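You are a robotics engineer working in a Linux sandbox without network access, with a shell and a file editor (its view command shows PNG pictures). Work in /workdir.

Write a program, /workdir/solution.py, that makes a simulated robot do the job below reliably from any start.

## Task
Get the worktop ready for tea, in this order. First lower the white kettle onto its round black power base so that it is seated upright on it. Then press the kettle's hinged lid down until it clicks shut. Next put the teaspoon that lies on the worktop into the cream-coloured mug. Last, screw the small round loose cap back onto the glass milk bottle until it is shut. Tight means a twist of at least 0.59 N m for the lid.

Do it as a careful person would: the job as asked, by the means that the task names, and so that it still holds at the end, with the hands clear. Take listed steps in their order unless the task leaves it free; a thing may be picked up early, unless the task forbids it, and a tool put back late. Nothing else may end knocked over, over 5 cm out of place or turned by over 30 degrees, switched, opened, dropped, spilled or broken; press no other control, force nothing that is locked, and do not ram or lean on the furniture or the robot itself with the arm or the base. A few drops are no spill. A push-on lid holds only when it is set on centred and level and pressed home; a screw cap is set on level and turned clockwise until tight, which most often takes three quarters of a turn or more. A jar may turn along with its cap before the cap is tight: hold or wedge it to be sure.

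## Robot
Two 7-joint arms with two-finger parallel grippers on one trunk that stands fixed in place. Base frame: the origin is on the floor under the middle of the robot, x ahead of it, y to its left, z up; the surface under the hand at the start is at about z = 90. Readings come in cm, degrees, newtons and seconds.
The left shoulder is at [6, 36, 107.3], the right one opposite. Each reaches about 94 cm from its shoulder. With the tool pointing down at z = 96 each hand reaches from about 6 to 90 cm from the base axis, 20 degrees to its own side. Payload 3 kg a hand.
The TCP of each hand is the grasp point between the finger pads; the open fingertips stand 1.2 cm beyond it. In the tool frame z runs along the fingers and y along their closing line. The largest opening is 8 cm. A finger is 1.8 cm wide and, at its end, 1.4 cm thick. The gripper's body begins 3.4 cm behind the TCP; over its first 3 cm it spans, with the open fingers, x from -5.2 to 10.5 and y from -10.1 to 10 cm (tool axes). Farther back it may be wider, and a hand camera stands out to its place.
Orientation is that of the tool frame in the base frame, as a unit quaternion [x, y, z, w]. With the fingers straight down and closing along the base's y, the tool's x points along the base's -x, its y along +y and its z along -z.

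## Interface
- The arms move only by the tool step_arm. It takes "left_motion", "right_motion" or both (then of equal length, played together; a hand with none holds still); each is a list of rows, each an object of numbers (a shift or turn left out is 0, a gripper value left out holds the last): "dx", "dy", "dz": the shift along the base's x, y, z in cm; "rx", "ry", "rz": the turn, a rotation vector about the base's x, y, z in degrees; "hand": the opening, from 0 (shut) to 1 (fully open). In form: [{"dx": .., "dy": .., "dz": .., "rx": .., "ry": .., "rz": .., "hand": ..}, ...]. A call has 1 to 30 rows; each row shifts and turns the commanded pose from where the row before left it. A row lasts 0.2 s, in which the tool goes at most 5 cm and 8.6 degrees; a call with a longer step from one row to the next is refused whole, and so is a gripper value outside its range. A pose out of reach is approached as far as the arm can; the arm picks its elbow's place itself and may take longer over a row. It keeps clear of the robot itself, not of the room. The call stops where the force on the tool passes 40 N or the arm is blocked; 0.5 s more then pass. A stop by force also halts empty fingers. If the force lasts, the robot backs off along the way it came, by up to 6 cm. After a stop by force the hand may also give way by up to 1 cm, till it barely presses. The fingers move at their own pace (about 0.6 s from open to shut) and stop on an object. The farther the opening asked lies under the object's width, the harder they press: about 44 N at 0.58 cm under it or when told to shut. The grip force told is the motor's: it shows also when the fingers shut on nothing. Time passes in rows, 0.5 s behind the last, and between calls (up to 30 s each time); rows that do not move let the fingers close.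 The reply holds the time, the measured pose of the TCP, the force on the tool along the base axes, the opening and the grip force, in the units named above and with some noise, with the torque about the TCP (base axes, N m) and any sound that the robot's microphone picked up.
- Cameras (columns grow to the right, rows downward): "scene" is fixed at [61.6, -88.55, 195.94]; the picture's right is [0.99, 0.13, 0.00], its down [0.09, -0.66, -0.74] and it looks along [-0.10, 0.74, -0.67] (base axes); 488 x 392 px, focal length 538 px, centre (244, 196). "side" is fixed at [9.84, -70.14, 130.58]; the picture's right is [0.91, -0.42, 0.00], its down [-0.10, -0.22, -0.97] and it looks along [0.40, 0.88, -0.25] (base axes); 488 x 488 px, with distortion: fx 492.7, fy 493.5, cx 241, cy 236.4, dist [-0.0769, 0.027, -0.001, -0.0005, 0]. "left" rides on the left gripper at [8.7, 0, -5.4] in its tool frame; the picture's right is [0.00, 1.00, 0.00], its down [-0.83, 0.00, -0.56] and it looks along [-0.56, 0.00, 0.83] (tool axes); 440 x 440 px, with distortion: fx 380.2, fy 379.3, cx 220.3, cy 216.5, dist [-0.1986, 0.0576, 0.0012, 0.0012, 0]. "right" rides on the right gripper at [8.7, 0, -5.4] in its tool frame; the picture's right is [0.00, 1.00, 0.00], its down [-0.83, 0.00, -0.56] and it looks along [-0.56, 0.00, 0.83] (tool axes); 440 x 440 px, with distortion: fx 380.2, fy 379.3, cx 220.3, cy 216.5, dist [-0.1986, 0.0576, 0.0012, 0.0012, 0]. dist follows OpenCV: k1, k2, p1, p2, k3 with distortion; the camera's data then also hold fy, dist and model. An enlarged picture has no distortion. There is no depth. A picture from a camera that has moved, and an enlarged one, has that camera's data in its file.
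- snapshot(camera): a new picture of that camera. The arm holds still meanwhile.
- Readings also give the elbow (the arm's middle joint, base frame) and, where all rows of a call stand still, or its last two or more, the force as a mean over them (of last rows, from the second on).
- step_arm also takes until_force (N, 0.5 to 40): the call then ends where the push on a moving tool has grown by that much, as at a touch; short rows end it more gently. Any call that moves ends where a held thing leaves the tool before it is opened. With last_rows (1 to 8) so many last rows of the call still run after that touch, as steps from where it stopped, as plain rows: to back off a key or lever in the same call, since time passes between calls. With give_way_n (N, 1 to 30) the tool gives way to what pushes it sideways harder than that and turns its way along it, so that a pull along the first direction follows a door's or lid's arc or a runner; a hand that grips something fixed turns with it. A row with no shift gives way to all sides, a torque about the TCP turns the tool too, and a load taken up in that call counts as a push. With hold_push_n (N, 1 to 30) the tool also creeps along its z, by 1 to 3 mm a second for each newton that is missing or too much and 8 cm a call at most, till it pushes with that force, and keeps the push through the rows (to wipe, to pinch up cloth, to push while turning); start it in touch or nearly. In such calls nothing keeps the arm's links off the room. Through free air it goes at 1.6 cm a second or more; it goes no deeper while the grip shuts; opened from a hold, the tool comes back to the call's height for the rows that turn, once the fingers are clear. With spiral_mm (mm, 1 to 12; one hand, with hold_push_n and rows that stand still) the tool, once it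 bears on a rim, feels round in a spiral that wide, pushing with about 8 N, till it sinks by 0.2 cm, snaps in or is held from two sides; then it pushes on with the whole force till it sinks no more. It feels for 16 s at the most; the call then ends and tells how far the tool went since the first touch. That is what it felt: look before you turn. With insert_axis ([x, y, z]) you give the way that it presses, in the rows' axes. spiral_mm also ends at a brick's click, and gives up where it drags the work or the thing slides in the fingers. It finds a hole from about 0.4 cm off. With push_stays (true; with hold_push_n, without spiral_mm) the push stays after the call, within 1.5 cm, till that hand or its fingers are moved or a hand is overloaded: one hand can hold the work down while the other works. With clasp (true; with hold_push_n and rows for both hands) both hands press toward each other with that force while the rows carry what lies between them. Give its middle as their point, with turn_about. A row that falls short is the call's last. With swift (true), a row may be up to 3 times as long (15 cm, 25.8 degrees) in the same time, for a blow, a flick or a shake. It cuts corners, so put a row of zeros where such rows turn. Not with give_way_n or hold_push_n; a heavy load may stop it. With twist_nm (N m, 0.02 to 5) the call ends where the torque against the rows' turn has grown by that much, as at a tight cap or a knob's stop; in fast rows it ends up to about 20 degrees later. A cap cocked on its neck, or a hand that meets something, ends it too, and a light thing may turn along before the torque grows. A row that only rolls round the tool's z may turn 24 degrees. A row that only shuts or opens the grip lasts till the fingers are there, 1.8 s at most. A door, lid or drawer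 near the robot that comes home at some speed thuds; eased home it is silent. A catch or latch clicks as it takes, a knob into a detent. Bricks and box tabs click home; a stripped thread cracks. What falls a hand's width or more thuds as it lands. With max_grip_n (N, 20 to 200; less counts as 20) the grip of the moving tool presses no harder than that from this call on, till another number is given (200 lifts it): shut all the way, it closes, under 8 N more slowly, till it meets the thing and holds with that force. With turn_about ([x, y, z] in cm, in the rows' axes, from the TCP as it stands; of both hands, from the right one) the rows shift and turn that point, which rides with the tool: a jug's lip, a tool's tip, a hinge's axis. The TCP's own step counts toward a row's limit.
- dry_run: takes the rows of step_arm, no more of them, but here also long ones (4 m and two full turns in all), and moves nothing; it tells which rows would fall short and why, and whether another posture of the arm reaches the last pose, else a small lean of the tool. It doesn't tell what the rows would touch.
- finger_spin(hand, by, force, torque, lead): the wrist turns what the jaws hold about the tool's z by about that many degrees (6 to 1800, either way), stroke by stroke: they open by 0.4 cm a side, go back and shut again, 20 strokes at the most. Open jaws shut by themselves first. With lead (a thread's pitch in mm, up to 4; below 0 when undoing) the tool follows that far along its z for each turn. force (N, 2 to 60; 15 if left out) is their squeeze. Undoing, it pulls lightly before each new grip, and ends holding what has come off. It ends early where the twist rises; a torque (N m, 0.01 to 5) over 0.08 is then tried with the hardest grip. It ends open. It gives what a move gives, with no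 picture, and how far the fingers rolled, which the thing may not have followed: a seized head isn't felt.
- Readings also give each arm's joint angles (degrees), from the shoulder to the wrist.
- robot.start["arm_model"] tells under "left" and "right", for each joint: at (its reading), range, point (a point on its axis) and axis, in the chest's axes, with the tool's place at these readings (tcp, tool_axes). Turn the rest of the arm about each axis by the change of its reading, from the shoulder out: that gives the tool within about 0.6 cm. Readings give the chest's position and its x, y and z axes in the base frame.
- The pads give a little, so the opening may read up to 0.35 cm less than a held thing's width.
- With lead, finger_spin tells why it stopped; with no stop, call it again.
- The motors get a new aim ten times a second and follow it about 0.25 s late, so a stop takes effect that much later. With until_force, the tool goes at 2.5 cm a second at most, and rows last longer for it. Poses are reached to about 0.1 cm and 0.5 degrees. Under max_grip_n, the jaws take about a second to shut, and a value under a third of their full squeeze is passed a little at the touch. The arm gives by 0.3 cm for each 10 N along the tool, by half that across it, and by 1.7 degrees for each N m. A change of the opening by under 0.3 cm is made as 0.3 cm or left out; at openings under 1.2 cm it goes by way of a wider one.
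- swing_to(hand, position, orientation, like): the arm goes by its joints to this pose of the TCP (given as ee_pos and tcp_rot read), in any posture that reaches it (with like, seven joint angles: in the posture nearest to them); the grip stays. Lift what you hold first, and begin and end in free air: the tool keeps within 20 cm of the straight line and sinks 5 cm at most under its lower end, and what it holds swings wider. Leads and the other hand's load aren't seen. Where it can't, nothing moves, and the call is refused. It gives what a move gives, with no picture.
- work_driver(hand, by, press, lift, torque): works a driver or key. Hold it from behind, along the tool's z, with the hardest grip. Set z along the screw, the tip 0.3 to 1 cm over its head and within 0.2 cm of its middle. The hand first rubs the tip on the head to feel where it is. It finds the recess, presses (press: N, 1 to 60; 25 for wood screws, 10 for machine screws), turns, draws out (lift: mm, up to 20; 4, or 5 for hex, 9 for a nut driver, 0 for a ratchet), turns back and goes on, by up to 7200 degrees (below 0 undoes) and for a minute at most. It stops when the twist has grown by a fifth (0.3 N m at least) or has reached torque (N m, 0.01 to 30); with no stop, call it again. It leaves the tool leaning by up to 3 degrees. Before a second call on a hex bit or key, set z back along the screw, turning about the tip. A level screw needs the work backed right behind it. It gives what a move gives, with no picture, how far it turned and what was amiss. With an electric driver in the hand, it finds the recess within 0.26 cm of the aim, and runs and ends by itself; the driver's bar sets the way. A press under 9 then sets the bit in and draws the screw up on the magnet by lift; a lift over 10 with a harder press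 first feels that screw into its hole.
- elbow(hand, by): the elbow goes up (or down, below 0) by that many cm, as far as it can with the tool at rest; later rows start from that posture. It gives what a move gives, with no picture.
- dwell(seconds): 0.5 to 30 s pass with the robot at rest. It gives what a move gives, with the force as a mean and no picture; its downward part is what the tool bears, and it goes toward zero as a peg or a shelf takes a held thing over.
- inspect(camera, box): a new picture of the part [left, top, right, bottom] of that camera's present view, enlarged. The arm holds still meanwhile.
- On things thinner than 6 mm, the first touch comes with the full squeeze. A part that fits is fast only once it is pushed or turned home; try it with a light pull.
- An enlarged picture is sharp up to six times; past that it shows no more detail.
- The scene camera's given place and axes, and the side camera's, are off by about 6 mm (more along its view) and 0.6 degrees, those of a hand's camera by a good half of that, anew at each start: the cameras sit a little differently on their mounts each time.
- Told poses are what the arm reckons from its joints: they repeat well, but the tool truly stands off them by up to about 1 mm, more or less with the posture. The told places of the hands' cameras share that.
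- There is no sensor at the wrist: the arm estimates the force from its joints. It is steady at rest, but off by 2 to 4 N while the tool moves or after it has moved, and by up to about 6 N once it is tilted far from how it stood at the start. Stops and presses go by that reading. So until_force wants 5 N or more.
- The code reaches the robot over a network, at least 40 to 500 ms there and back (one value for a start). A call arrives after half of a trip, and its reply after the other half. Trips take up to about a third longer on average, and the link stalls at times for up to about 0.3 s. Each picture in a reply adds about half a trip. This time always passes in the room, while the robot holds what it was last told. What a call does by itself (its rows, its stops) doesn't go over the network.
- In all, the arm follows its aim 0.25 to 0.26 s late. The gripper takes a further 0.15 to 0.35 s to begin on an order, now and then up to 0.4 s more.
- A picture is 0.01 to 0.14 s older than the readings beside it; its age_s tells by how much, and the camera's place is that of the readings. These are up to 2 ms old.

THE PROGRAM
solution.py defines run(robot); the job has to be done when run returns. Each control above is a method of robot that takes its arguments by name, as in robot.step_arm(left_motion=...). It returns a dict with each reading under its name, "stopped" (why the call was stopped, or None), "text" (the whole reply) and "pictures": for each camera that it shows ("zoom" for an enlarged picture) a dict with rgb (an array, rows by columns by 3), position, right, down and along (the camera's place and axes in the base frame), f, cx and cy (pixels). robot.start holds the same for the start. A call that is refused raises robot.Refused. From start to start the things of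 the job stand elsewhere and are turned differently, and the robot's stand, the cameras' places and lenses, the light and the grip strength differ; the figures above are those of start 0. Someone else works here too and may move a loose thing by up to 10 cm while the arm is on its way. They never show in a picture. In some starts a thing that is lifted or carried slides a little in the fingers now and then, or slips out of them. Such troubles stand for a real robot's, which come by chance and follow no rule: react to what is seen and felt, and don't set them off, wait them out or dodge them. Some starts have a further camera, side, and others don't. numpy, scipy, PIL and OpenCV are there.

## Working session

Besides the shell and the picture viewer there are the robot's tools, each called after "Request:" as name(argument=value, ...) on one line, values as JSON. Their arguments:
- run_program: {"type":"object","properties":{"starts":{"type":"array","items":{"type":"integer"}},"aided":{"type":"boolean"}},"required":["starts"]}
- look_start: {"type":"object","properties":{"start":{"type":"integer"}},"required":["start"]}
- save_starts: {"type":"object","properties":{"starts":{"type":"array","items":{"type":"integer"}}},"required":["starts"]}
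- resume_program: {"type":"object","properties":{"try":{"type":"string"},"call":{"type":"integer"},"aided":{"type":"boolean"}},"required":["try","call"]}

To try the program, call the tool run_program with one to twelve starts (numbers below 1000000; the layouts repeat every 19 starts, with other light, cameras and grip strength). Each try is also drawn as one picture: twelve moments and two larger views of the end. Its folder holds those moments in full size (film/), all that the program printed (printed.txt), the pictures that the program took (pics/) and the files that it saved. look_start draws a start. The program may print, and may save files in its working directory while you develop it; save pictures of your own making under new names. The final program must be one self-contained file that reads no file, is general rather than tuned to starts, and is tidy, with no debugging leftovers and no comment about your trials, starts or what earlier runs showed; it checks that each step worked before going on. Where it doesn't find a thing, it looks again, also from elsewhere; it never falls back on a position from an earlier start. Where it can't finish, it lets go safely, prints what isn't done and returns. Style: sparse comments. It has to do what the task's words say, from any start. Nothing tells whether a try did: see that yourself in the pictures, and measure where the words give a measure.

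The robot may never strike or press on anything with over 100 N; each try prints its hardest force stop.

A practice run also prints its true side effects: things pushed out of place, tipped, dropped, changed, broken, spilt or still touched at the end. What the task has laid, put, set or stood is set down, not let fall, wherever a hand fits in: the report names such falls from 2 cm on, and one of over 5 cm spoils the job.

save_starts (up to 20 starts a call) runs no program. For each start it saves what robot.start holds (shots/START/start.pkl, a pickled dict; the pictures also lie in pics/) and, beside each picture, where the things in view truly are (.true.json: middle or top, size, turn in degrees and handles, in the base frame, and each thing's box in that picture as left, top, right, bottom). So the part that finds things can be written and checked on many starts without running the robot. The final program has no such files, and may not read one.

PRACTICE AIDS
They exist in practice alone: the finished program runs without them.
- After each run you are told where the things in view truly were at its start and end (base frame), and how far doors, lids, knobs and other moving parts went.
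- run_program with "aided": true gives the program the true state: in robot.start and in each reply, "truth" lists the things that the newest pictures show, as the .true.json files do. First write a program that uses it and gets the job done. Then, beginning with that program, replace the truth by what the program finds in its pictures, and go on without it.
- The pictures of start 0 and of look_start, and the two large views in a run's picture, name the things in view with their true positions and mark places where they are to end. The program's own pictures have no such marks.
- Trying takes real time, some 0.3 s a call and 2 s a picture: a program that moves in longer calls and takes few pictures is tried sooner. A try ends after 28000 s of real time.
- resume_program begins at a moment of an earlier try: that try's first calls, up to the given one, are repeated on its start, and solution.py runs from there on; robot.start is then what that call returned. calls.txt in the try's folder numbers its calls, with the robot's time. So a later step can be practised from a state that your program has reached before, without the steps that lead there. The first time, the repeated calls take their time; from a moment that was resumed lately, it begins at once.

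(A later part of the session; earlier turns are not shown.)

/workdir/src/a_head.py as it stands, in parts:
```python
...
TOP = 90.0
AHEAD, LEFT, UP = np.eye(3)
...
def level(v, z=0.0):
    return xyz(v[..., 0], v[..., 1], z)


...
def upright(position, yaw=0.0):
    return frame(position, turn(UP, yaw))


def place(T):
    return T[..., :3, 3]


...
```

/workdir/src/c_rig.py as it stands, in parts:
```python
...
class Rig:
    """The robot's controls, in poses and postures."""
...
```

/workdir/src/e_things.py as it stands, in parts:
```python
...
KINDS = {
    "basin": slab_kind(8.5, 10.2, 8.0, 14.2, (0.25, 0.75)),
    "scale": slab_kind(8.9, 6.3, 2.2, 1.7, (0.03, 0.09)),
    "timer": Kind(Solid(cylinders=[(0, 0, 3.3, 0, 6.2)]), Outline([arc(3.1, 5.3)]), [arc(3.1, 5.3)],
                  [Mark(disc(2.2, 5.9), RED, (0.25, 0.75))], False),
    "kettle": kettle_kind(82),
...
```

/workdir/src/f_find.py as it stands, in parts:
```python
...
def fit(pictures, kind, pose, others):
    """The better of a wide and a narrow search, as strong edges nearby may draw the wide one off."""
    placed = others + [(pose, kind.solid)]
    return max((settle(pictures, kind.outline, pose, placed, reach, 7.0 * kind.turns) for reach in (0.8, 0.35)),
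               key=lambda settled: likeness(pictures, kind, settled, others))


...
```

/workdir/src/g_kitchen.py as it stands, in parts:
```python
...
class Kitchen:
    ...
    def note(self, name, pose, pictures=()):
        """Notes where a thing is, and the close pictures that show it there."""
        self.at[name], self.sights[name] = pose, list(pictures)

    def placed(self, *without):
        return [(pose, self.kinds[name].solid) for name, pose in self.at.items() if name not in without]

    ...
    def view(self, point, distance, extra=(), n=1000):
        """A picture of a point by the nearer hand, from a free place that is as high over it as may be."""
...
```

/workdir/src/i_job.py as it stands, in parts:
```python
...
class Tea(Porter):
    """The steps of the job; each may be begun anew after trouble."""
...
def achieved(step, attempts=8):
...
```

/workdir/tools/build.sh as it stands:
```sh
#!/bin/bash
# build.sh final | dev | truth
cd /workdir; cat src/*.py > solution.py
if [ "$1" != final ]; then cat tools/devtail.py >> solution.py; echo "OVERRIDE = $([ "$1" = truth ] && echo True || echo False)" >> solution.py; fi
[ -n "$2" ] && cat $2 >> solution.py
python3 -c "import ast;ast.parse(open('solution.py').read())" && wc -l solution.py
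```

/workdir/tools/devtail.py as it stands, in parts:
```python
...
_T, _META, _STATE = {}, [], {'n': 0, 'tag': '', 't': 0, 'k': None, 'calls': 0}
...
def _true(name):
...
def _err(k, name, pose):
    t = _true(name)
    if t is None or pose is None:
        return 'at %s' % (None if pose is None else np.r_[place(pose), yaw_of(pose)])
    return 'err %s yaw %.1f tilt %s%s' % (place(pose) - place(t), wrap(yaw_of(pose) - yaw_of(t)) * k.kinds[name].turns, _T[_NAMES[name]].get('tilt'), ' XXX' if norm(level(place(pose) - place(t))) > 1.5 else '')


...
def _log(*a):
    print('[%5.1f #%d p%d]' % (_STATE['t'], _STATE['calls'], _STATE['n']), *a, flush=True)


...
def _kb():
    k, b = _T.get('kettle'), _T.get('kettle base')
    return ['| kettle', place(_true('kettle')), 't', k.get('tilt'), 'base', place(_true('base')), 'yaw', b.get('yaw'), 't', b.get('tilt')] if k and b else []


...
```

```bash
cd /workdir && cat > extra/reseat.py <<'EOF'


def run(robot):
    try:
        tea = Tea(Rig(robot))
        for k in range(3):
            achieved(tea.seat_kettle, 1)
            base = fit(tea.sights["kettle"], KINDS["base"], tea.at["base"], tea.placed("base"))
            _log('RESULT', k, *_kb(), 'base', _err(tea, 'base', base), 'kettle', _err(tea, 'kettle', tea.at['kettle']), _T['kettle'])
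            tea.note("base", upright(level(place(_true('base')), TOP)))
        achieved(tea.shut_lid, 2)
        tea.view(place(tea.at['base']) + 3 * UP, 40)
        _log('RESULT lid', *_kb(), _T['kettle'])
    finally:
        _json.dump(_META, open('meta.json', 'w'))
EOF
tools/build.sh dev extra/reseat.py
```

```text
2284 solution.py
```

Request:
run_program(starts=[18,37], aided=true)

```text
start 18: the program ran to its end; ended at 374 s after 200 calls; force stops 0; side effects: none; picture: runs/054_start18/film.png
truly, at the start (base frame, cm): kettle middle [49.7, 35.3, 99.8], turned -90.0 degrees; kettle base top [95.4, 52.1, 91.7], turned 37.0 degrees; kettle lid middle [49.8, 33.2, 115.6], turned to 81.8 degrees (shut 0.0, open 82.0); teaspoon middle [72.3, 2.1, 90.7], turned 45.0 degrees; mug middle [64.9, 36.1, 94.7], turned 97.0 degrees; glass milk bottle middle [45.1, 8.0, 99.4], turned 86.0 degrees; lid middle [55.0, -12.0, 90.6], turned -90.0 degrees; kettle switch middle [40.1, 32.9, 92.2], turned to 0.0 degrees (shut 0.0, open 14.0)
truly, at the end (base frame, cm): kettle middle [96.2, 48.1, 101.9], turned -92.0 degrees; kettle base top [97.3, 51.3, 91.7], turned 28.0 degrees; kettle lid middle [95.6, 50.3, 112.1], turned to -0.0 degrees (shut 0.0, open 82.0); teaspoon middle [72.3, 2.1, 90.7], turned 45.0 degrees; mug middle [64.9, 36.1, 94.7], turned 97.0 degrees; glass milk bottle middle [45.1, 8.0, 99.4], turned 86.0 degrees; kettle base plug middle [108.8, 26.0, 107.0], turned -90.0 degrees; kettle switch middle [87.1, 46.6, 93.4], turned to 0.0 degrees (shut 0.0, open 14.0); kettle base cord middle [101.3, 42.2, 95.2]; kettle base middle [97.3, 51.3, 91.1], turned 48.0 degrees; kitchen scale middle [75.5, 20.0, 90.9], turned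 -90.0 degrees; dial middle [69.0, 53.0, 94.8], turned to 0.0 degrees (shut 0.0, open 355.0); tea box middle [100.0, 37.0, 154.9], turned -87.0 degrees; kitchen timer middle [69.0, 53.0, 91.7], turned -75.0 degrees; measuring jug middle [98.0, 7.0, 97.2], turned -120.0 degrees; salt shaker middle [100.0, 24.0, 155.4], turned -90.0 degrees
truly, parts that move: kettle lid turns from 0 (shut) to 82 (open) degrees: 81.8 at the start, -0 to 81.9 on the way, -0 at the end; kettle switch turns from 0 (shut) to 14 (open) degrees: 0 at the start, 0 to 0 on the way, 0 at the end; kitchen scale tare button slides from 0 (shut) to 2 (open) mm: -0 at the start, -0 to -0 on the way, -0 at the end; dial turns from 0 (shut) to 355 (open) degrees: 0 at the start, 0 to 0 on the way, 0 at the end; left crockery cupboard door turns from 0 (shut) to 108 (open) degrees: 0 at the start, 0 to 0 on the way, 0 at the end

start 37: the program ran to its end; ended at 326 s after 187 calls; force stops 0; side effects: none; picture: runs/054_start37/film.png
truly, at the start (base frame, cm): kettle middle [49.7, 35.3, 99.8], turned -90.0 degrees; kettle base top [95.4, 52.1, 91.7], turned 37.0 degrees; kettle lid middle [49.8, 33.2, 115.6], turned to 81.8 degrees (shut 0.0, open 82.0); teaspoon middle [72.3, 2.1, 90.7], turned 45.0 degrees; mug middle [64.9, 36.1, 94.7], turned 97.0 degrees; glass milk bottle middle [45.1, 8.0, 99.4], turned 86.0 degrees
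truly, at the end (base frame, cm): kettle middle [94.9, 47.9, 102.0], turned -104.0 degrees; kettle base top [96.1, 51.2, 91.7], turned 37.0 degrees; kettle lid middle [94.5, 49.8, 112.3], turned to -0.0 degrees (shut 0.0, open 82.0); teaspoon middle [72.3, 2.1, 90.7], turned 45.0 degrees; mug middle [64.9, 36.1, 94.7], turned 97.0 degrees; glass milk bottle middle [45.1, 8.0, 99.4], turned 86.0 degrees; kettle switch middle [86.0, 48.7, 93.3], turned to -0.0 degrees (shut 0.0, open 14.0); kettle base cord middle [99.6, 41.5, 95.2]; kettle base plug middle [108.8, 26.0, 107.0], turned -90.0 degrees; kettle base middle [96.1, 51.2, 91.1], turned 57.0 degrees; dial middle [69.0, 53.0, 94.8], turned to 0.0 degrees (shut 0.0, open 355.0); kitchen timer middle [69.0, 53.0, 91.7], turned -75.0 degrees; tea box middle [100.0, 37.0, 154.9], turned -87.0 degrees; kitchen scale middle [75.5, 20.0, 90.9], turned -90.0 degrees; glass storage jar middle [100.0, 51.0, 159.2], turned -90.0 degrees; salt shaker middle [100.0, 24.0, 155.4], turned -90.0 degrees
truly, parts that move: kettle lid turns from 0 (shut) to 82 (open) degrees: 81.8 at the start, -0 to 82 on the way, -0 at the end; kitchen scale tare button slides from 0 (shut) to 2 (open) mm: -0 at the start, -0 to -0 on the way, -0 at the end; kettle switch turns from 0 (shut) to 14 (open) degrees: 0 at the start, 0 to 0 on the way, -0 at the end; dial turns from 0 (shut) to 355 (open) degrees: 0 at the start, 0 to 0 on the way, 0 at the end
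seat_kettle: the kettle is not to be found
seat_kettle: the kettle is no longer where it was
```

```bash
cd /workdir && for s in 18 37; do echo == $s; grep -E "RESULT|set_down|TROUBLE|cord|carry|find kettle|confirm" runs/054_start$s/log.txt | cut -c1-330; done
```

```text
== 18
[ 28.7 #22 p8] find kettle 0.61 err [-0.07  0.51  0.  ] yaw 0.1 tilt 0
[ 49.7 #27 p9] find kettle 0.64 err [0.36 0.05 0.  ] yaw -1.1 tilt 0
[ 55.3 #30 p10] cord 51 nearest 1.0 True | kettle [49.7 38.4 90. ] t 0 base [95.4 52.1 90. ] yaw 57.0 t 0
[ 55.3 #30 p10] carry kettle left from [50.06 38.45 90.  ] yaw [-91. -80.] to [95.36 52.   91.7 ] entry [0. 0.] lifts [1 1 8 8 8 8 8 8 8 4 4 4] open 4.6
[ 76.1 #36 p11] confirm kettle 0.50 err [0.38 0.05 0.  ] yaw -1.1 tilt 0
[ 81.0 #39 p12] confirm kettle 0.47 err [0.38 0.05 0.  ] yaw -1.1 tilt 0
[139.9 #81 p25] set_down left 0.67 [0.8, 0.0, -5.6] [-0.35, -0.34, 0.25] 2.41 | kettle [95.11 51.84 92.2 ] t 1 base [97.2 51.6 90. ] yaw 49.0 t 0
[154.4 #89 p26] find kettle 0.77 err [ 0.49 -0.14 -0.5 ] yaw -0.9 tilt 1
[154.4 #89 p26] RESULT 0 | kettle [95.11 51.74 92.2 ] t 1 base [97.2 51.6 90. ] yaw 29.0 t None base err [-0.83  0.03  0.  ] yaw -0.0 tilt None kettle err [ 0.49 -0.14 -0.5 ] yaw -0.9 tilt 1 {'name': 'kettle', 'centre': [95.7, 48.7, 102.2], 'size': [21.9, 15.6, 19.6], 'yaw': -79.0, 'tilt': 1, 'foot_top_z': [92.2, 112.2], 'handle
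[197.0 #111 p32] find kettle 0.72 err [ 1.4   0.47 -0.5 ] yaw -3.4 tilt 1
[197.0 #111 p32] carry kettle left from [96.51 52.22 91.7 ] yaw [-82. -94.] to [97.2 51.6 91.7] entry [0. 0.] lifts [4 4 4 4 4 4 4 4 4 4 4 4] open 4.6
[210.2 #116 p33] confirm kettle 0.50 err [ 1.49  0.35 -0.5 ] yaw -3.6 tilt 1 XXX
[215.1 #119 p34] confirm kettle 0.26 err [ 1.5   0.34 -0.5 ] yaw -3.7 tilt 1 XXX
[236.0 #131 p37] set_down left -0.05 [-0.2, -1.4, -1.2] [-0.46, -0.1, -0.04] 2.38 | kettle [95.96 51.5  91.8 ] t 2 base [97.3 51.4 90. ] yaw 48.0 t 0
[248.8 #138 p38] find kettle 0.54 err [0.71 0.07 0.5 ] yaw -3.7 tilt 4
[248.8 #138 p38] RESULT 1 | kettle [95.66 51.1  91.2 ] t 4 base [97.3 51.4 90. ] yaw 48.0 t 0 base err [ 0.  -0.1  0. ] yaw -0.0 tilt 0 kettle err [0.71 0.07 0.5 ] yaw -3.7 tilt 4 {'name': 'kettle', 'centre': [95.5, 48.0, 101.9], 'size': [21.9, 15.6, 19.6], 'yaw': -93.0, 'tilt': 4, 'foot_top_z': [91.2, 112.6], 'handles': [[94.9,
[294.0 #159 p44] find kettle 0.75 err [0.75 0.26 0.5 ] yaw -1.5 tilt 4
[294.0 #159 p44] carry kettle left from [96.42 51.36 91.7 ] yaw [-94. -95.] to [97.3 51.4 91.7] entry [0. 0.] lifts [4 4 4 4 4 4 4 4 4 4 4 4] open 4.6
[306.1 #163 p45] confirm kettle 0.55 err [0.69 0.01 0.5 ] yaw -2.3 tilt 4
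[310.9 #166 p46] confirm kettle 0.45 err [0.73 0.   0.5 ] yaw -2.8 tilt 4
[329.8 #177 p49] set_down left 0.00 [1.6, -0.4, -2.5] [-0.44, -0.58, 0.29] 2.39 | kettle [96.61 51.3  91.2 ] t 4 base [97.3 51.3 90. ] yaw 48.0 t 0
[340.6 #183 p50] find kettle 0.18 err [0.49 0.12 0.9 ] yaw -3.7 tilt 6
[344.6 #186 p51] find kettle 0.48 err [ 0.41 -0.27  0.9 ] yaw -1.3 tilt 6
[344.6 #186 p51] RESULT 2 | kettle [96.31 51.2  90.8 ] t 6 base [97.3 51.3 90. ] yaw 28.0 t None base err [ 0.1 -0.1  0. ] yaw -0.0 tilt None kettle err [ 0.41 -0.27  0.9 ] yaw -1.3 tilt 6 {'name': 'kettle', 'centre': [96.2, 48.1, 101.9], 'size': [21.9, 15.6, 19.6], 'yaw': -92.0, 'tilt': 6, 'foot_top_z': [90.8, 112.9], 'handles'
[373.6 #200 p53] RESULT lid | kettle [96.31 51.2  90.8 ] t 6 base [97.3 51.3 90. ] yaw 48.0 t 0 {'name': 'kettle', 'centre': [96.2, 48.1, 101.9], 'size': [21.9, 15.6, 19.6], 'yaw': -92.0, 'tilt': 6, 'foot_top_z': [90.8, 112.9], 'handles': [[95.7, 38.7, 102.8]]}
== 37
[ 22.7 #22 p8] find kettle 0.50 err [0.26 0.22 0.  ] yaw -0.6 tilt 0
[ 44.6 #29 p9] find kettle 0.48 err [ 0.1  -0.15  0.  ] yaw -0.6 tilt 0
[ 49.5 #32 p10] cord 57 nearest 0.6 True | kettle [49.7 38.4 90. ] t 0 base [95.4 52.1 90. ] yaw 57.0 t 0
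[ 49.5 #32 p10] carry kettle left from [49.8  38.25 90.  ] yaw [ -91. -100.] to [95.84 52.14 91.7 ] entry [0. 0.] lifts [1 1 8 8 8 8 8 8 8 4 4 4] open 4.6
[ 67.0 #38 p11] confirm kettle 0.46 err [-0.04  0.01  0.  ] yaw 0.3 tilt 0
[ 71.3 #41 p12] confirm kettle 0.46 err [-0.06  0.01  0.  ] yaw 0.5 tilt 0
[121.8 #82 p25] set_down left 0.56 [-0.2, -0.5, 0.1] [-0.46, 0.27, -0.16] 2.44 | kettle [96.04 51.95 92.1 ] t 1 base [96.  51.4 90. ] yaw 57.0 t 0
[134.1 #89 p26] find kettle 0.36 err [-0.29  0.23  1.1 ] yaw -0.6 tilt 7
[134.1 #89 p26] RESULT 0 | kettle [95.19 51.14 90.6 ] t 7 base [96.1 51.3 90. ] yaw 37.0 t None base err [-0.04  0.33  0.  ] yaw -0.0 tilt None kettle err [-0.29  0.23  1.1 ] yaw -0.6 tilt 7 {'name': 'kettle', 'centre': [94.6, 48.1, 101.9], 'size': [21.9, 15.6, 19.6], 'yaw': -101.0, 'tilt': 7, 'foot_top_z': [90.6, 113.2], 'handl
[174.7 #111 p32] find kettle 0.40 err [ 0.08 -0.1   1.1 ] yaw -1.2 tilt 7
[174.7 #111 p32] carry kettle left from [95.27 51.04 91.7 ] yaw [-102. -105.] to [96.1 51.3 91.7] entry [0. 0.] lifts [4 4 4 4 4 4 4 4 4 4 4 4] open 4.6
[187.6 #115 p33] confirm kettle 0.46 err [ 0.07 -0.1   1.1 ] yaw -0.5 tilt 7
[191.9 #118 p34] confirm kettle 0.46 err [ 0.07 -0.1   1.1 ] yaw -0.5 tilt 7
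[208.8 #129 p37] set_down left 0.28 [0.2, -1.4, 1.2] [-0.55, 0.36, -0.15] 2.39 | kettle [96.1  51.29 91.  ] t 6 base [96.1 51.2 90. ] yaw 57.0 t 0
[219.6 #135 p38] find kettle 0.11 err [ 0.74 -0.45  1.3 ] yaw 1.9 tilt 9
[223.8 #138 p39] find kettle 0.19 err [0.74 0.1  1.3 ] yaw -2.4 tilt 9
[229.0 #141 p40] find kettle 0.22 err [0.61 0.19 1.3 ] yaw -1.4 tilt 9
[229.0 #141 p40] TROUBLE the kettle is not to be found
[229.0 #141 p40] RESULT 1 | kettle [95.7  50.89 90.4 ] t 9 base [96.1 51.2 90. ] yaw 37.0 t None base err [0.  0.1 0. ] yaw -0.0 tilt None kettle err [0.51 0.24 1.3 ] yaw -0.8 tilt 9 {'name': 'kettle', 'centre': [94.9, 47.9, 102.0], 'size': [21.9, 15.6, 19.6], 'yaw': -105.0, 'tilt': 9, 'foot_top_z': [90.4, 113.7], 'handles': [[9
[276.6 #163 p46] find kettle 0.23 err [0.32 0.11 1.3 ] yaw -0.4 tilt 9
[280.6 #166 p47] find kettle 0.25 err [0.31 0.14 1.3 ] yaw -3.2 tilt 9
[280.6 #166 p47] carry kettle left from [96.01 51.04 91.7 ] yaw [-108.  -99.] to [96.1 51.2 91.7] entry [0. 0.] lifts [4 4 4 4 4 4 4 4 4 4 4 4] open 4.6
[299.6 #172 p48] confirm kettle 0.23 FAILED; expected err [0.31 0.14 1.3 ] yaw -3.2 tilt 9
[303.2 #174 p48] TROUBLE the kettle is no longer where it was
[303.2 #174 p48] RESULT 2 | kettle [95.7  50.89 90.4 ] t 9 base [96.1 51.2 90. ] yaw 57.0 t 0 base err [-0.01 -0.1   0.  ] yaw -0.0 tilt 0 kettle err [0.31 0.14 1.3 ] yaw -3.2 tilt 9 {'name': 'kettle', 'centre': [94.9, 47.9, 102.0], 'size': [21.9, 15.6, 19.6], 'yaw': -105.0, 'tilt': 9, 'foot_top_z': [90.4, 113.7], 'handles': [[9
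[325.4 #187 p50] RESULT lid | kettle [95.65 50.91 90.4 ] t 8 base [96.1 51.2 90. ] yaw 57.0 t 0 {'name': 'kettle', 'centre': [94.9, 47.9, 102.0], 'size': [21.9, 15.6, 19.6], 'yaw': -104.0, 'tilt': 8, 'foot_top_z': [90.4, 113.6], 'handles': [[92.4, 38.8, 102.5]]}
```

```bash
cd /workdir && tools/build.sh dev && df -h /workdir | tail -1
```

```text
2269 solution.py
/dev/vda        252G  4.4G   77G   6% /
```

Request:
run_program(starts=[2020,2021,2022,2023,2024,2025,2026,2027,2028,2029,2030,2031])

```text
start 2020: the program ran to its end; ended at 741 s after 341 calls; force stops 0; side effects: none; picture: runs/055_start2020/film.png
truly, at the start (base frame, cm): kettle middle [48.7, 37.1, 99.8], turned -27.0 degrees; kettle base top [94.9, 40.0, 91.7], turned -73.0 degrees; kettle lid middle [50.6, 36.1, 115.6], turned to 81.8 degrees (shut 0.0, open 82.0); teaspoon middle [43.7, -10.0, 90.7], turned -157.0 degrees; mug middle [55.7, 9.0, 94.7], turned -5.0 degrees; glass milk bottle middle [68.3, -1.9, 99.4], turned -151.0 degrees; crockery cupboard light button middle [83.4, -3.0, 140.6], slid to -0.0 (shut 0.0, open 0.2); dial middle [69.0, 48.0, 94.8], turned to 0.0 degrees (shut 0.0, open 355.0); kettle switch middle [46.4, 27.4, 92.2], turned to 0.0 degrees (shut 0.0, open 14.0); kitchen timer middle [69.0, 48.0, 91.7], turned -75.0 degrees
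truly, at the end (base frame, cm): kettle middle [95.8, 37.5, 101.4], turned -71.0 degrees; kettle base top [94.9, 40.0, 91.7], turned -73.0 degrees; kettle lid middle [95.0, 40.1, 111.5], turned to -0.0 degrees (shut 0.0, open 82.0); teaspoon middle [55.6, 10.5, 97.1], turned -144.0 degrees; mug middle [55.7, 9.0, 94.7], turned -5.0 degrees; glass milk bottle middle [68.3, -1.9, 99.4], turned -152.0 degrees
truly, parts that move: kettle lid turns from 0 (shut) to 82 (open) degrees: 81.8 at the start, -0 to 82 on the way, -0 at the end; crockery cupboard light button slides from 0 (shut) to 2 (open) mm: -0 at the start, -0 to -0 on the way, -0 at the end; dial turns from 0 (shut) to 355 (open) degrees: 0 at the start, 0 to 0 on the way, 0 at the end; kettle switch turns from 0 (shut) to 14 (open) degrees: 0 at the start, 0 to 0 on the way, 0 at the end; kitchen scale tare button slides from 0 (shut) to 2 (open) mm: -0 at the start, -0 to -0 on the way, -0 at the end; top drawer slides from 0 (shut) to 475 (open) mm: 0 at the start, 0 to 0 on the way, 0 at the end; second drawer slides from 0 (shut) to 475 (open) mm: 0 at the start, 0 to 0 on the way, 0 at the end; left crockery cupboard door turns from 0 (shut) to 108 (open) degrees: 0 at the start, 0 to 0 on the way, 0 at the end
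All done.

start 2021: the program ran to its end; ended at 738 s after 417 calls; force stops 0; side effects: none; picture: runs/055_start2021/film.png
truly, at the start (base frame, cm): kettle middle [50.7, 22.4, 99.8], turned -176.0 degrees; kettle base top [98.9, 45.3, 91.7], turned -55.0 degrees; kettle lid middle [48.5, 22.1, 115.6], turned to 81.8 degrees (shut 0.0, open 82.0); teaspoon middle [61.8, -24.2, 90.7], turned -166.0 degrees; mug middle [49.9, -2.9, 94.7], turned -38.0 degrees; glass milk bottle middle [74.6, -8.1, 99.4], turned 72.0 degrees
truly, at the end (base frame, cm): kettle middle [95.9, 45.0, 101.4], turned 177.0 degrees; kettle base top [98.9, 45.3, 91.7], turned -55.0 degrees; kettle lid middle [98.7, 44.8, 111.5], turned to -0.0 degrees (shut 0.0, open 82.0); teaspoon middle [48.2, -0.1, 96.9], turned -83.0 degrees; mug middle [49.9, -2.9, 94.7], turned -38.0 degrees; glass milk bottle middle [74.5, -8.4, 99.4], turned 71.0 degrees
truly, parts that move: kettle lid turns from 0 (shut) to 82 (open) degrees: 81.8 at the start, -0 to 82 on the way, -0 at the end; kettle switch turns from 0 (shut) to 14 (open) degrees: 0 at the start, 0 to 0 on the way, 0 at the end; dial turns from 0 (shut) to 355 (open) degrees: 0 at the start, 0 to 0 on the way, 0 at the end; kitchen scale tare button slides from 0 (shut) to 2 (open) mm: -0 at the start, -0 to -0 on the way, -0 at the end; left crockery cupboard door turns from 0 (shut) to 108 (open) degrees: 0 at the start, 0 to 0 on the way, 0 at the end; top drawer slides from 0 (shut) to 475 (open) mm: 0 at the start, 0 to 0 on the way, 0 at the end; second drawer slides from 0 (shut) to 475 (open) mm: 0 at the start, 0 to 0 on the way, 0 at the end; third drawer slides from 0 (shut) to 475 (open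) mm: 0 at the start, 0 to 0 on the way, 0 at the end
shut_lid: there is no free way for the left arm
put_spoon: the spoon's bowl still shows, so it is not in the mug
cap_bottle: the bottle slid in the fingers
return_bottle: the bottle slid in the fingers
All done.

start 2022: the program ran to its end; ended at 673 s after 375 calls; force stops 0; side effects: none; picture: runs/055_start2022/film.png
truly, at the start (base frame, cm): kettle middle [46.3, 38.0, 99.8], turned 117.0 degrees; kettle base top [96.7, 46.1, 92.0], turned -110.0 degrees; kettle lid middle [45.3, 39.9, 115.6], turned to 81.8 degrees (shut 0.0, open 82.0); teaspoon middle [49.3, -23.0, 90.7], turned -1.0 degrees; mug middle [42.9, 8.8, 94.7], turned 23.0 degrees; glass milk bottle middle [72.5, -3.9, 99.4], turned -94.0 degrees
truly, at the end (base frame, cm): kettle middle [96.6, 42.8, 101.7], turned -89.0 degrees; kettle base top [96.7, 46.0, 92.0], turned -110.0 degrees; kettle lid middle [96.2, 45.5, 111.8], turned to -0.0 degrees (shut 0.0, open 82.0); teaspoon middle [40.3, 6.6, 96.9], turned 57.0 degrees; mug middle [42.9, 8.8, 94.7], turned 23.0 degrees; glass milk bottle middle [72.8, -3.7, 99.4], turned -94.0 degrees
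truly, parts that move: kettle lid turns from 0 (shut) to 82 (open) degrees: 81.8 at the start, -0 to 81.9 on the way, -0 at the end; dial turns from 0 (shut) to 355 (open) degrees: 0 at the start, 0 to 0 on the way, 0 at the end; kitchen scale tare button slides from 0 (shut) to 2 (open) mm: -0 at the start, -0 to -0 on the way, -0 at the end; kettle switch turns from 0 (shut) to 14 (open) degrees: 0 at the start, 0 to 0 on the way, 0 at the end; top drawer slides from 0 (shut) to 475 (open) mm: 0 at the start, 0 to 0 on the way, 0 at the end; second drawer slides from 0 (shut) to 475 (open) mm: 0 at the start, 0 to 0 on the way, 0 at the end; left crockery cupboard door turns from 0 (shut) to 108 (open) degrees: 0 at the start, 0 to 0 on the way, 0 at the end; third drawer slides from 0 (shut) to 475 (open) mm: 0 at the start, 0 to 0 on the way, 0 at the end
cap_bottle: the right arm left its way: None
All done.

start 2023: the program ran to its end; ended at 544 s after 312 calls; force stops 0; side effects: none; picture: runs/055_start2023/film.png
truly, at the start (base frame, cm): kettle middle [45.2, 48.2, 99.8], turned -91.0 degrees; kettle base top [98.3, 44.5, 91.7], turned -139.0 degrees; kettle lid middle [45.2, 46.1, 115.6], turned to 81.8 degrees (shut 0.0, open 82.0); teaspoon middle [43.4, 5.7, 90.7], turned -69.0 degrees; mug middle [55.8, 10.2, 94.7], turned 50.0 degrees; glass milk bottle middle [67.4, -1.3, 99.4], turned -1.0 degrees
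truly, at the end (base frame, cm): kettle middle [95.3, 44.2, 101.4], turned -179.0 degrees; kettle base top [98.3, 44.5, 91.7], turned -139.0 degrees; kettle lid middle [98.1, 44.2, 111.5], turned to -0.0 degrees (shut 0.0, open 82.0); teaspoon middle [53.9, 10.5, 96.9], turned -76.0 degrees; mug middle [55.8, 10.2, 94.7], turned 50.0 degrees; glass milk bottle middle [67.4, -1.1, 99.4], turned -1.0 degrees
truly, parts that move: kettle lid turns from 0 (shut) to 82 (open) degrees: 81.8 at the start, -0 to 82 on the way, -0 at the end; kettle switch turns from 0 (shut) to 14 (open) degrees: 0 at the start, 0 to 0 on the way, 0 at the end; dial turns from 0 (shut) to 355 (open) degrees: 0 at the start, 0 to 0 on the way, 0 at the end; kitchen scale tare button slides from 0 (shut) to 2 (open) mm: -0 at the start, -0 to -0 on the way, -0 at the end; top drawer slides from 0 (shut) to 475 (open) mm: 0 at the start, 0 to 0 on the way, 0 at the end; second drawer slides from 0 (shut) to 475 (open) mm: 0 at the start, 0 to 0 on the way, 0 at the end; third drawer slides from 0 (shut) to 475 (open) mm: 0 at the start, 0 to 0 on the way, 0 at the end
All done.

start 2024: the program ran to its end; ended at 682 s after 365 calls; force stops 0; side effects: none; picture: runs/055_start2024/film.png
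truly, at the start (base frame, cm): kettle middle [48.3, 42.0, 99.8], turned -165.0 degrees; kettle base top [98.4, 29.0, 92.1], turned -109.0 degrees; kettle lid middle [46.2, 41.3, 115.6], turned to 81.8 degrees (shut 0.0, open 82.0); teaspoon middle [41.2, -16.8, 90.7], turned 80.0 degrees; mug middle [54.9, 6.9, 94.7], turned -16.0 degrees; glass milk bottle middle [53.4, -7.8, 99.4], turned -179.0 degrees; kettle switch middle [43.4, 50.6, 92.2], turned to 0.0 degrees (shut 0.0, open 14.0); dial middle [69.0, 48.0, 94.8], turned to 0.0 degrees (shut 0.0, open 355.0); kitchen timer middle [69.0, 48.0, 91.7], turned -75.0 degrees
truly, at the end (base frame, cm): kettle middle [95.8, 30.5, 101.6], turned 149.0 degrees; kettle base top [98.5, 29.0, 92.0], turned -109.0 degrees; kettle lid middle [97.7, 29.3, 111.8], turned to -0.0 degrees (shut 0.0, open 82.0); teaspoon middle [52.3, 5.5, 96.9], turned 63.0 degrees; mug middle [54.9, 6.8, 94.7], turned -15.0 degrees; glass milk bottle middle [52.2, -8.8, 99.4], turned 179.0 degrees
truly, parts that move: kettle lid turns from 0 (shut) to 82 (open) degrees: 81.8 at the start, -0 to 82 on the way, -0 at the end; kettle switch turns from 0 (shut) to 14 (open) degrees: 0 at the start, 0 to 0 on the way, 0 at the end; dial turns from 0 (shut) to 355 (open) degrees: 0 at the start, 0 to 0 on the way, 0 at the end; kitchen scale tare button slides from 0 (shut) to 2 (open) mm: -0 at the start, -0 to -0 on the way, -0 at the end; top drawer slides from 0 (shut) to 475 (open) mm: 0 at the start, 0 to 0 on the way, 0 at the end; second drawer slides from 0 (shut) to 475 (open) mm: 0 at the start, 0 to 0 on the way, 0 at the end; third drawer slides from 0 (shut) to 475 (open) mm: 0 at the start, 0 to 0 on the way, 0 at the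 end
cap_bottle: the bottle slid in the fingers
All done.

start 2025: the program ran to its end; ended at 766 s after 383 calls; force stops 0; side effects: none; picture: runs/055_start2025/film.png
truly, at the start (base frame, cm): kettle middle [52.1, 36.8, 99.8], turned 112.0 degrees; kettle base top [98.2, 47.1, 91.7], turned -145.0 degrees; kettle lid middle [51.2, 38.8, 115.6], turned to 81.8 degrees (shut 0.0, open 82.0); teaspoon middle [50.1, -10.4, 90.7], turned -97.0 degrees; mug middle [62.1, 10.0, 94.7], turned -74.0 degrees; glass milk bottle middle [82.2, -8.8, 99.4], turned -117.0 degrees
truly, at the end (base frame, cm): kettle middle [97.6, 44.2, 101.4], turned -103.0 degrees; kettle base top [98.2, 47.1, 91.7], turned -145.0 degrees; kettle lid middle [98.2, 46.9, 111.5], turned to -0.0 degrees (shut 0.0, open 82.0); teaspoon middle [62.3, 13.7, 97.1], turned -115.0 degrees; mug middle [62.1, 10.0, 94.7], turned -74.0 degrees; glass milk bottle middle [82.1, -8.3, 99.4], turned -117.0 degrees
truly, parts that move: kettle lid turns from 0 (shut) to 82 (open) degrees: 81.8 at the start, -0 to 82 on the way, -0 at the end; kettle switch turns from 0 (shut) to 14 (open) degrees: 0 at the start, 0 to 0 on the way, 0 at the end; dial turns from 0 (shut) to 355 (open) degrees: 0 at the start, 0 to 0 on the way, 0 at the end; kitchen scale tare button slides from 0 (shut) to 2 (open) mm: -0 at the start, -0 to -0 on the way, -0 at the end; top drawer slides from 0 (shut) to 475 (open) mm: 0 at the start, 0 to 0 on the way, 0 at the end; second drawer slides from 0 (shut) to 475 (open) mm: 0 at the start, 0 to 0 on the way, 0 at the end; third drawer slides from 0 (shut) to 475 (open) mm: 0 at the start, 0 to 0 on the way, 0 at the end; left crockery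 cupboard door turns from 0 (shut) to 108 (open) degrees: 0 at the start, 0 to 0 on the way, 0 at the end
seat_kettle: the kettle is no longer where it was
All done.

start 2026: the program ran to its end; ended at 885 s after 491 calls; force stops 0; side effects: none; picture: runs/055_start2026/film.png
truly, at the start (base frame, cm): kettle middle [56.4, 31.7, 99.8], turned 76.0 degrees; kettle base top [95.8, 41.3, 91.7], turned -33.0 degrees; kettle lid middle [56.9, 33.9, 115.6], turned to 81.8 degrees (shut 0.0, open 82.0); teaspoon middle [55.2, -5.8, 90.7], turned -173.0 degrees; mug middle [70.1, 5.6, 94.7], turned 175.0 degrees; glass milk bottle middle [78.9, -4.8, 99.4], turned 162.0 degrees; lid middle [60.0, -12.0, 90.6], turned -90.0 degrees
truly, at the end (base frame, cm): kettle middle [95.6, 38.4, 101.4], turned -88.0 degrees; kettle base top [95.8, 41.3, 91.7], turned -33.0 degrees; kettle lid middle [95.5, 41.2, 111.5], turned to -0.0 degrees (shut 0.0, open 82.0); teaspoon middle [73.6, 3.8, 97.0], turned 148.0 degrees; mug middle [70.3, 5.3, 94.7], turned 172.0 degrees; glass milk bottle middle [79.0, -4.2, 99.4], turned 164.0 degrees
truly, parts that move: kettle lid turns from 0 (shut) to 82 (open) degrees: 81.8 at the start, -0 to 82 on the way, -0 at the end; kitchen scale tare button slides from 0 (shut) to 2 (open) mm: -0 at the start, -0 to -0 on the way, -0 at the end; kettle switch turns from 0 (shut) to 14 (open) degrees: 0 at the start, 0 to 0 on the way, 0 at the end; dial turns from 0 (shut) to 355 (open) degrees: 0 at the start, 0 to 0 on the way, 0 at the end; top drawer slides from 0 (shut) to 475 (open) mm: 0 at the start, 0 to 0 on the way, 0 at the end; second drawer slides from 0 (shut) to 475 (open) mm: 0 at the start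, 0 to 0 on the way, 0 at the end
put_spoon: the spoon does not sit well in the fingers
cap_bottle: the bottle slid in the fingers
return_bottle: the bottle slid in the fingers
All done.

start 2027: the program ran to its end; ended at 667 s after 313 calls; force stops 0; side effects: none; picture: runs/055_start2027/film.png
truly, at the start (base frame, cm): kettle middle [52.4, 41.2, 99.8], turned -63.0 degrees; kettle base top [92.6, 44.6, 91.7], turned 120.0 degrees; kettle lid middle [53.4, 39.3, 115.6], turned to 81.8 degrees (shut 0.0, open 82.0); teaspoon middle [48.8, -25.5, 90.7], turned 142.0 degrees; mug middle [59.3, 8.6, 94.7], turned -114.0 degrees; glass milk bottle middle [82.8, 0.5, 99.4], turned -81.0 degrees; kettle switch middle [44.9, 34.6, 92.2], turned to 0.0 degrees (shut 0.0, open 14.0); lid middle [60.0, -17.0, 90.6], turned -90.0 degrees
truly, at the end (base frame, cm): kettle middle [92.9, 41.7, 101.4], turned -91.0 degrees; kettle lid middle [93.0, 44.5, 111.5], turned to -0.0 degrees (shut 0.0, open 82.0); teaspoon middle [61.7, 11.6, 97.1], turned -147.0 degrees; mug middle [59.3, 8.6, 94.7], turned -114.0 degrees; glass milk bottle middle [82.9, 0.6, 99.4], turned -81.0 degrees
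truly, parts that move: kettle lid turns from 0 (shut) to 82 (open) degrees: 81.8 at the start, -0 to 82 on the way, -0 at the end; kettle switch turns from 0 (shut) to 14 (open) degrees: 0 at the start, 0 to 0 on the way, 0 at the end; dial turns from 0 (shut) to 355 (open) degrees: 0 at the start, 0 to 0 on the way, 0 at the end; kitchen scale tare button slides from 0 (shut) to 2 (open) mm: -0 at the start, -0 to -0 on the way, -0 at the end; left crockery cupboard door turns from 0 (shut) to 108 (open) degrees: 0 at the start, 0 to 0 on the way, 0 at the end; top drawer slides from 0 (shut) to 475 (open) mm: 0 at the start, 0 to 0 on the way, 0 at the end; second drawer slides from 0 (shut) to 475 (open) mm: 0 at the start, 0 to 0 on the way, 0 at the end; third drawer slides from 0 (shut) to 475 (open) mm: 0 at the start, 0 to 0 on the way, 0 at the end
All done.

start 2028: the program ran to its end; ended at 901 s after 490 calls; force stops 0; side effects: none; picture: runs/055_start2028/film.png
truly, at the start (base frame, cm): kettle middle [46.7, 49.4, 99.8], turned 69.0 degrees; kettle base top [93.8, 44.9, 91.7], turned -11.0 degrees; kettle lid middle [47.4, 51.5, 115.6], turned to 81.8 degrees (shut 0.0, open 82.0); teaspoon middle [57.6, -2.3, 90.7], turned -153.0 degrees; mug middle [54.2, 8.1, 94.7], turned -178.0 degrees; glass milk bottle middle [74.1, 0.6, 99.4], turned 130.0 degrees
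truly, at the end (base frame, cm): kettle middle [92.5, 42.2, 101.4], turned -107.0 degrees; kettle base top [93.8, 44.9, 91.7], turned -11.0 degrees; kettle lid middle [93.4, 44.8, 111.5], turned to -0.0 degrees (shut 0.0, open 82.0); teaspoon middle [57.0, 9.3, 96.8], turned -132.0 degrees; mug middle [54.2, 8.1, 94.7], turned -178.0 degrees; glass milk bottle middle [74.1, 0.8, 99.4], turned 133.0 degrees
truly, parts that move: kettle lid turns from 0 (shut) to 82 (open) degrees: 81.8 at the start, -0 to 81.9 on the way, -0 at the end; kettle switch turns from 0 (shut) to 14 (open) degrees: 0 at the start, 0 to 0 on the way, 0 at the end; dial turns from 0 (shut) to 355 (open) degrees: 0 at the start, 0 to 0 on the way, 0 at the end; kitchen scale tare button slides from 0 (shut) to 2 (open) mm: -0 at the start, -0 to -0 on the way, -0 at the end; top drawer slides from 0 (shut) to 475 (open) mm: 0 at the start, 0 to 0 on the way, 0 at the end; second drawer slides from 0 (shut) to 475 (open) mm: 0 at the start, 0 to 0 on the way, 0 at the end
cap_bottle: the bottle slid in the fingers
cap_bottle: there is no way to turn the cap
All done.

start 2029: the program ran to its end; ended at 698 s after 337 calls; force stops 0; side effects: none; picture: runs/055_start2029/film.png
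truly, at the start (base frame, cm): kettle middle [13.9, 70.7, 99.8], turned 20.0 degrees; kettle base top [47.0, 103.3, 91.7], turned -161.0 degrees; kettle lid middle [15.9, 71.5, 115.6], turned to 81.8 degrees (shut 0.0, open 82.0); teaspoon middle [45.0, 33.6, 90.7], turned -143.0 degrees; mug middle [38.4, 48.0, 94.7], turned -147.0 degrees; glass milk bottle middle [63.1, 50.4, 99.4], turned -143.0 degrees; kettle switch middle [19.5, 62.5, 92.2], turned to 0.0 degrees (shut 0.0, open 14.0)
truly, at the end (base frame, cm): kettle middle [49.0, 101.4, 101.4], turned -45.0 degrees; kettle base top [47.0, 103.3, 91.7], turned -161.0 degrees; kettle lid middle [47.1, 103.5, 111.5], turned to -0.0 degrees (shut 0.0, open 82.0); teaspoon middle [40.5, 47.3, 96.8], turned 113.0 degrees; mug middle [38.4, 48.0, 94.7], turned -147.0 degrees; glass milk bottle middle [63.3, 50.3, 99.4], turned -143.0 degrees
truly, parts that move: kettle lid turns from 0 (shut) to 82 (open) degrees: 81.8 at the start, -0 to 81.9 on the way, -0 at the end; kettle switch turns from 0 (shut) to 14 (open) degrees: 0 at the start, 0 to 0 on the way, 0 at the end; dial turns from 0 (shut) to 355 (open) degrees: 0 at the start, 0 to 0 on the way, 0 at the end; kitchen scale tare button slides from 0 (shut) to 2 (open) mm: -0 at the start, -0 to -0 on the way, -0 at the end; top drawer slides from 0 (shut) to 475 (open) mm: 0 at the start, 0 to 0 on the way, 0 at the end; dishwasher power button slides from 0 (shut) to 2 (open) mm: -0 at the start, -0 to -0 on the way, -0 at the end; second drawer slides from 0 (shut) to 475 (open) mm: 0 at the start, 0 to 0 on the way, 0 at the end; dishwasher program dial turns from 0 (shut) to 240 (open) degrees: 0 at the start, 0 to 0 on the way, 0 at the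 end
All done.

start 2030: the program ran to its end; ended at 532 s after 302 calls; force stops 0; side effects: none; picture: runs/055_start2030/film.png
truly, at the start (base frame, cm): kettle middle [44.4, 37.2, 99.8], turned 43.0 degrees; kettle base top [83.7, 36.5, 91.7], turned 176.0 degrees; kettle lid middle [45.9, 38.7, 115.6], turned to 81.8 degrees (shut 0.0, open 82.0); teaspoon middle [42.4, -10.1, 90.7], turned 4.0 degrees; mug middle [39.8, 4.0, 94.7], turned -152.0 degrees; glass milk bottle middle [65.9, -9.5, 99.4], turned -168.0 degrees; crockery cupboard light button middle [78.4, -3.0, 140.6], slid to -0.0 (shut 0.0, open 0.2); dial middle [64.0, 48.0, 94.8], turned to 0.0 degrees (shut 0.0, open 355.0); kettle switch middle [52.8, 31.8, 92.2], turned to 0.0 degrees (shut 0.0, open 14.0); kitchen timer middle [64.0, 48.0, 91.7], turned -75.0 degrees
truly, at the end (base frame, cm): kettle middle [83.1, 33.4, 101.4], turned -103.0 degrees; kettle base top [83.7, 36.5, 91.7], turned 176.0 degrees; kettle lid middle [83.8, 36.1, 111.5], turned to -0.0 degrees (shut 0.0, open 82.0); teaspoon middle [40.5, 2.8, 97.1], turned 65.0 degrees; mug middle [39.8, 4.0, 94.7], turned -152.0 degrees; glass milk bottle middle [65.3, -8.5, 99.4], turned -172.0 degrees
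truly, parts that move: kettle lid turns from 0 (shut) to 82 (open) degrees: 81.8 at the start, -0 to 81.8 on the way, -0 at the end; crockery cupboard light button slides from 0 (shut) to 2 (open) mm: -0 at the start, -0 to -0 on the way, -0 at the end; dial turns from 0 (shut) to 355 (open) degrees: 0 at the start, 0 to 0 on the way, 0 at the end; kettle switch turns from 0 (shut) to 14 (open) degrees: 0 at the start, 0 to 0 on the way, 0 at the end; kitchen scale tare button slides from 0 (shut) to 2 (open) mm: -0 at the start, -0 to -0 on the way, -0 at the end; left crockery cupboard door turns from 0 (shut) to 108 (open) degrees: 0 at the start, 0 to 0 on the way, 0 at the end; top drawer slides from 0 (shut) to 475 (open) mm: 0 at the start, 0 to 0 on the way, 0 at the end; second drawer slides from 0 (shut) to 475 (open) mm: 0 at the start, 0 to 0 on the way, 0 at the end
All done.

start 2031: the program did not end by itself; ended at 428 s after 262 calls; force stops 0; side effects: milk bottle was pushed out of place; picture: runs/055_start2031/film.png
truly, at the start (base frame, cm): kettle middle [43.4, 36.3, 99.8], turned -4.0 degrees; kettle base top [94.5, 41.4, 91.7], turned 133.0 degrees; kettle lid middle [45.6, 36.2, 115.6], turned to 81.8 degrees (shut 0.0, open 82.0); teaspoon middle [44.8, -7.4, 90.7], turned 48.0 degrees; mug middle [46.3, 6.6, 94.7], turned 77.0 degrees; glass milk bottle middle [69.9, -4.6, 99.4], turned -118.0 degrees; lid middle [50.0, -17.0, 90.6], turned -90.0 degrees; kitchen scale tare button middle [61.9, 9.5, 91.9], slid to -0.0 (shut 0.0, open 0.2)
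truly, at the end (base frame, cm): kettle middle [94.1, 38.3, 101.4], turned -101.0 degrees; kettle base top [94.5, 41.4, 91.7], turned 133.0 degrees; kettle lid middle [94.7, 41.1, 111.5], turned to -0.0 degrees (shut 0.0, open 82.0); teaspoon middle [44.6, 3.4, 97.0], turned 49.0 degrees; mug middle [46.3, 6.6, 94.7], turned 77.0 degrees; glass milk bottle middle [40.0, -6.7, 99.4], turned -118.0 degrees
truly, parts that move: kettle lid turns from 0 (shut) to 82 (open) degrees: 81.8 at the start, -0 to 81.9 on the way, -0 at the end; kitchen scale tare button slides from 0 (shut) to 2 (open) mm: -0 at the start, -0 to -0 on the way, -0 at the end; dial turns from 0 (shut) to 355 (open) degrees: 0 at the start, 0 to 0 on the way, 0 at the end; kettle switch turns from 0 (shut) to 14 (open) degrees: 0 at the start, 0 to 0 on the way, 0 at the end; top drawer slides from 0 (shut) to 475 (open) mm: 0 at the start, 0 to 0 on the way, 0 at the end; second drawer slides from 0 (shut) to 475 (open) mm: 0 at the start, 0 to 0 on the way, 0 at the end
cap_bottle: there is no way to turn the cap
```

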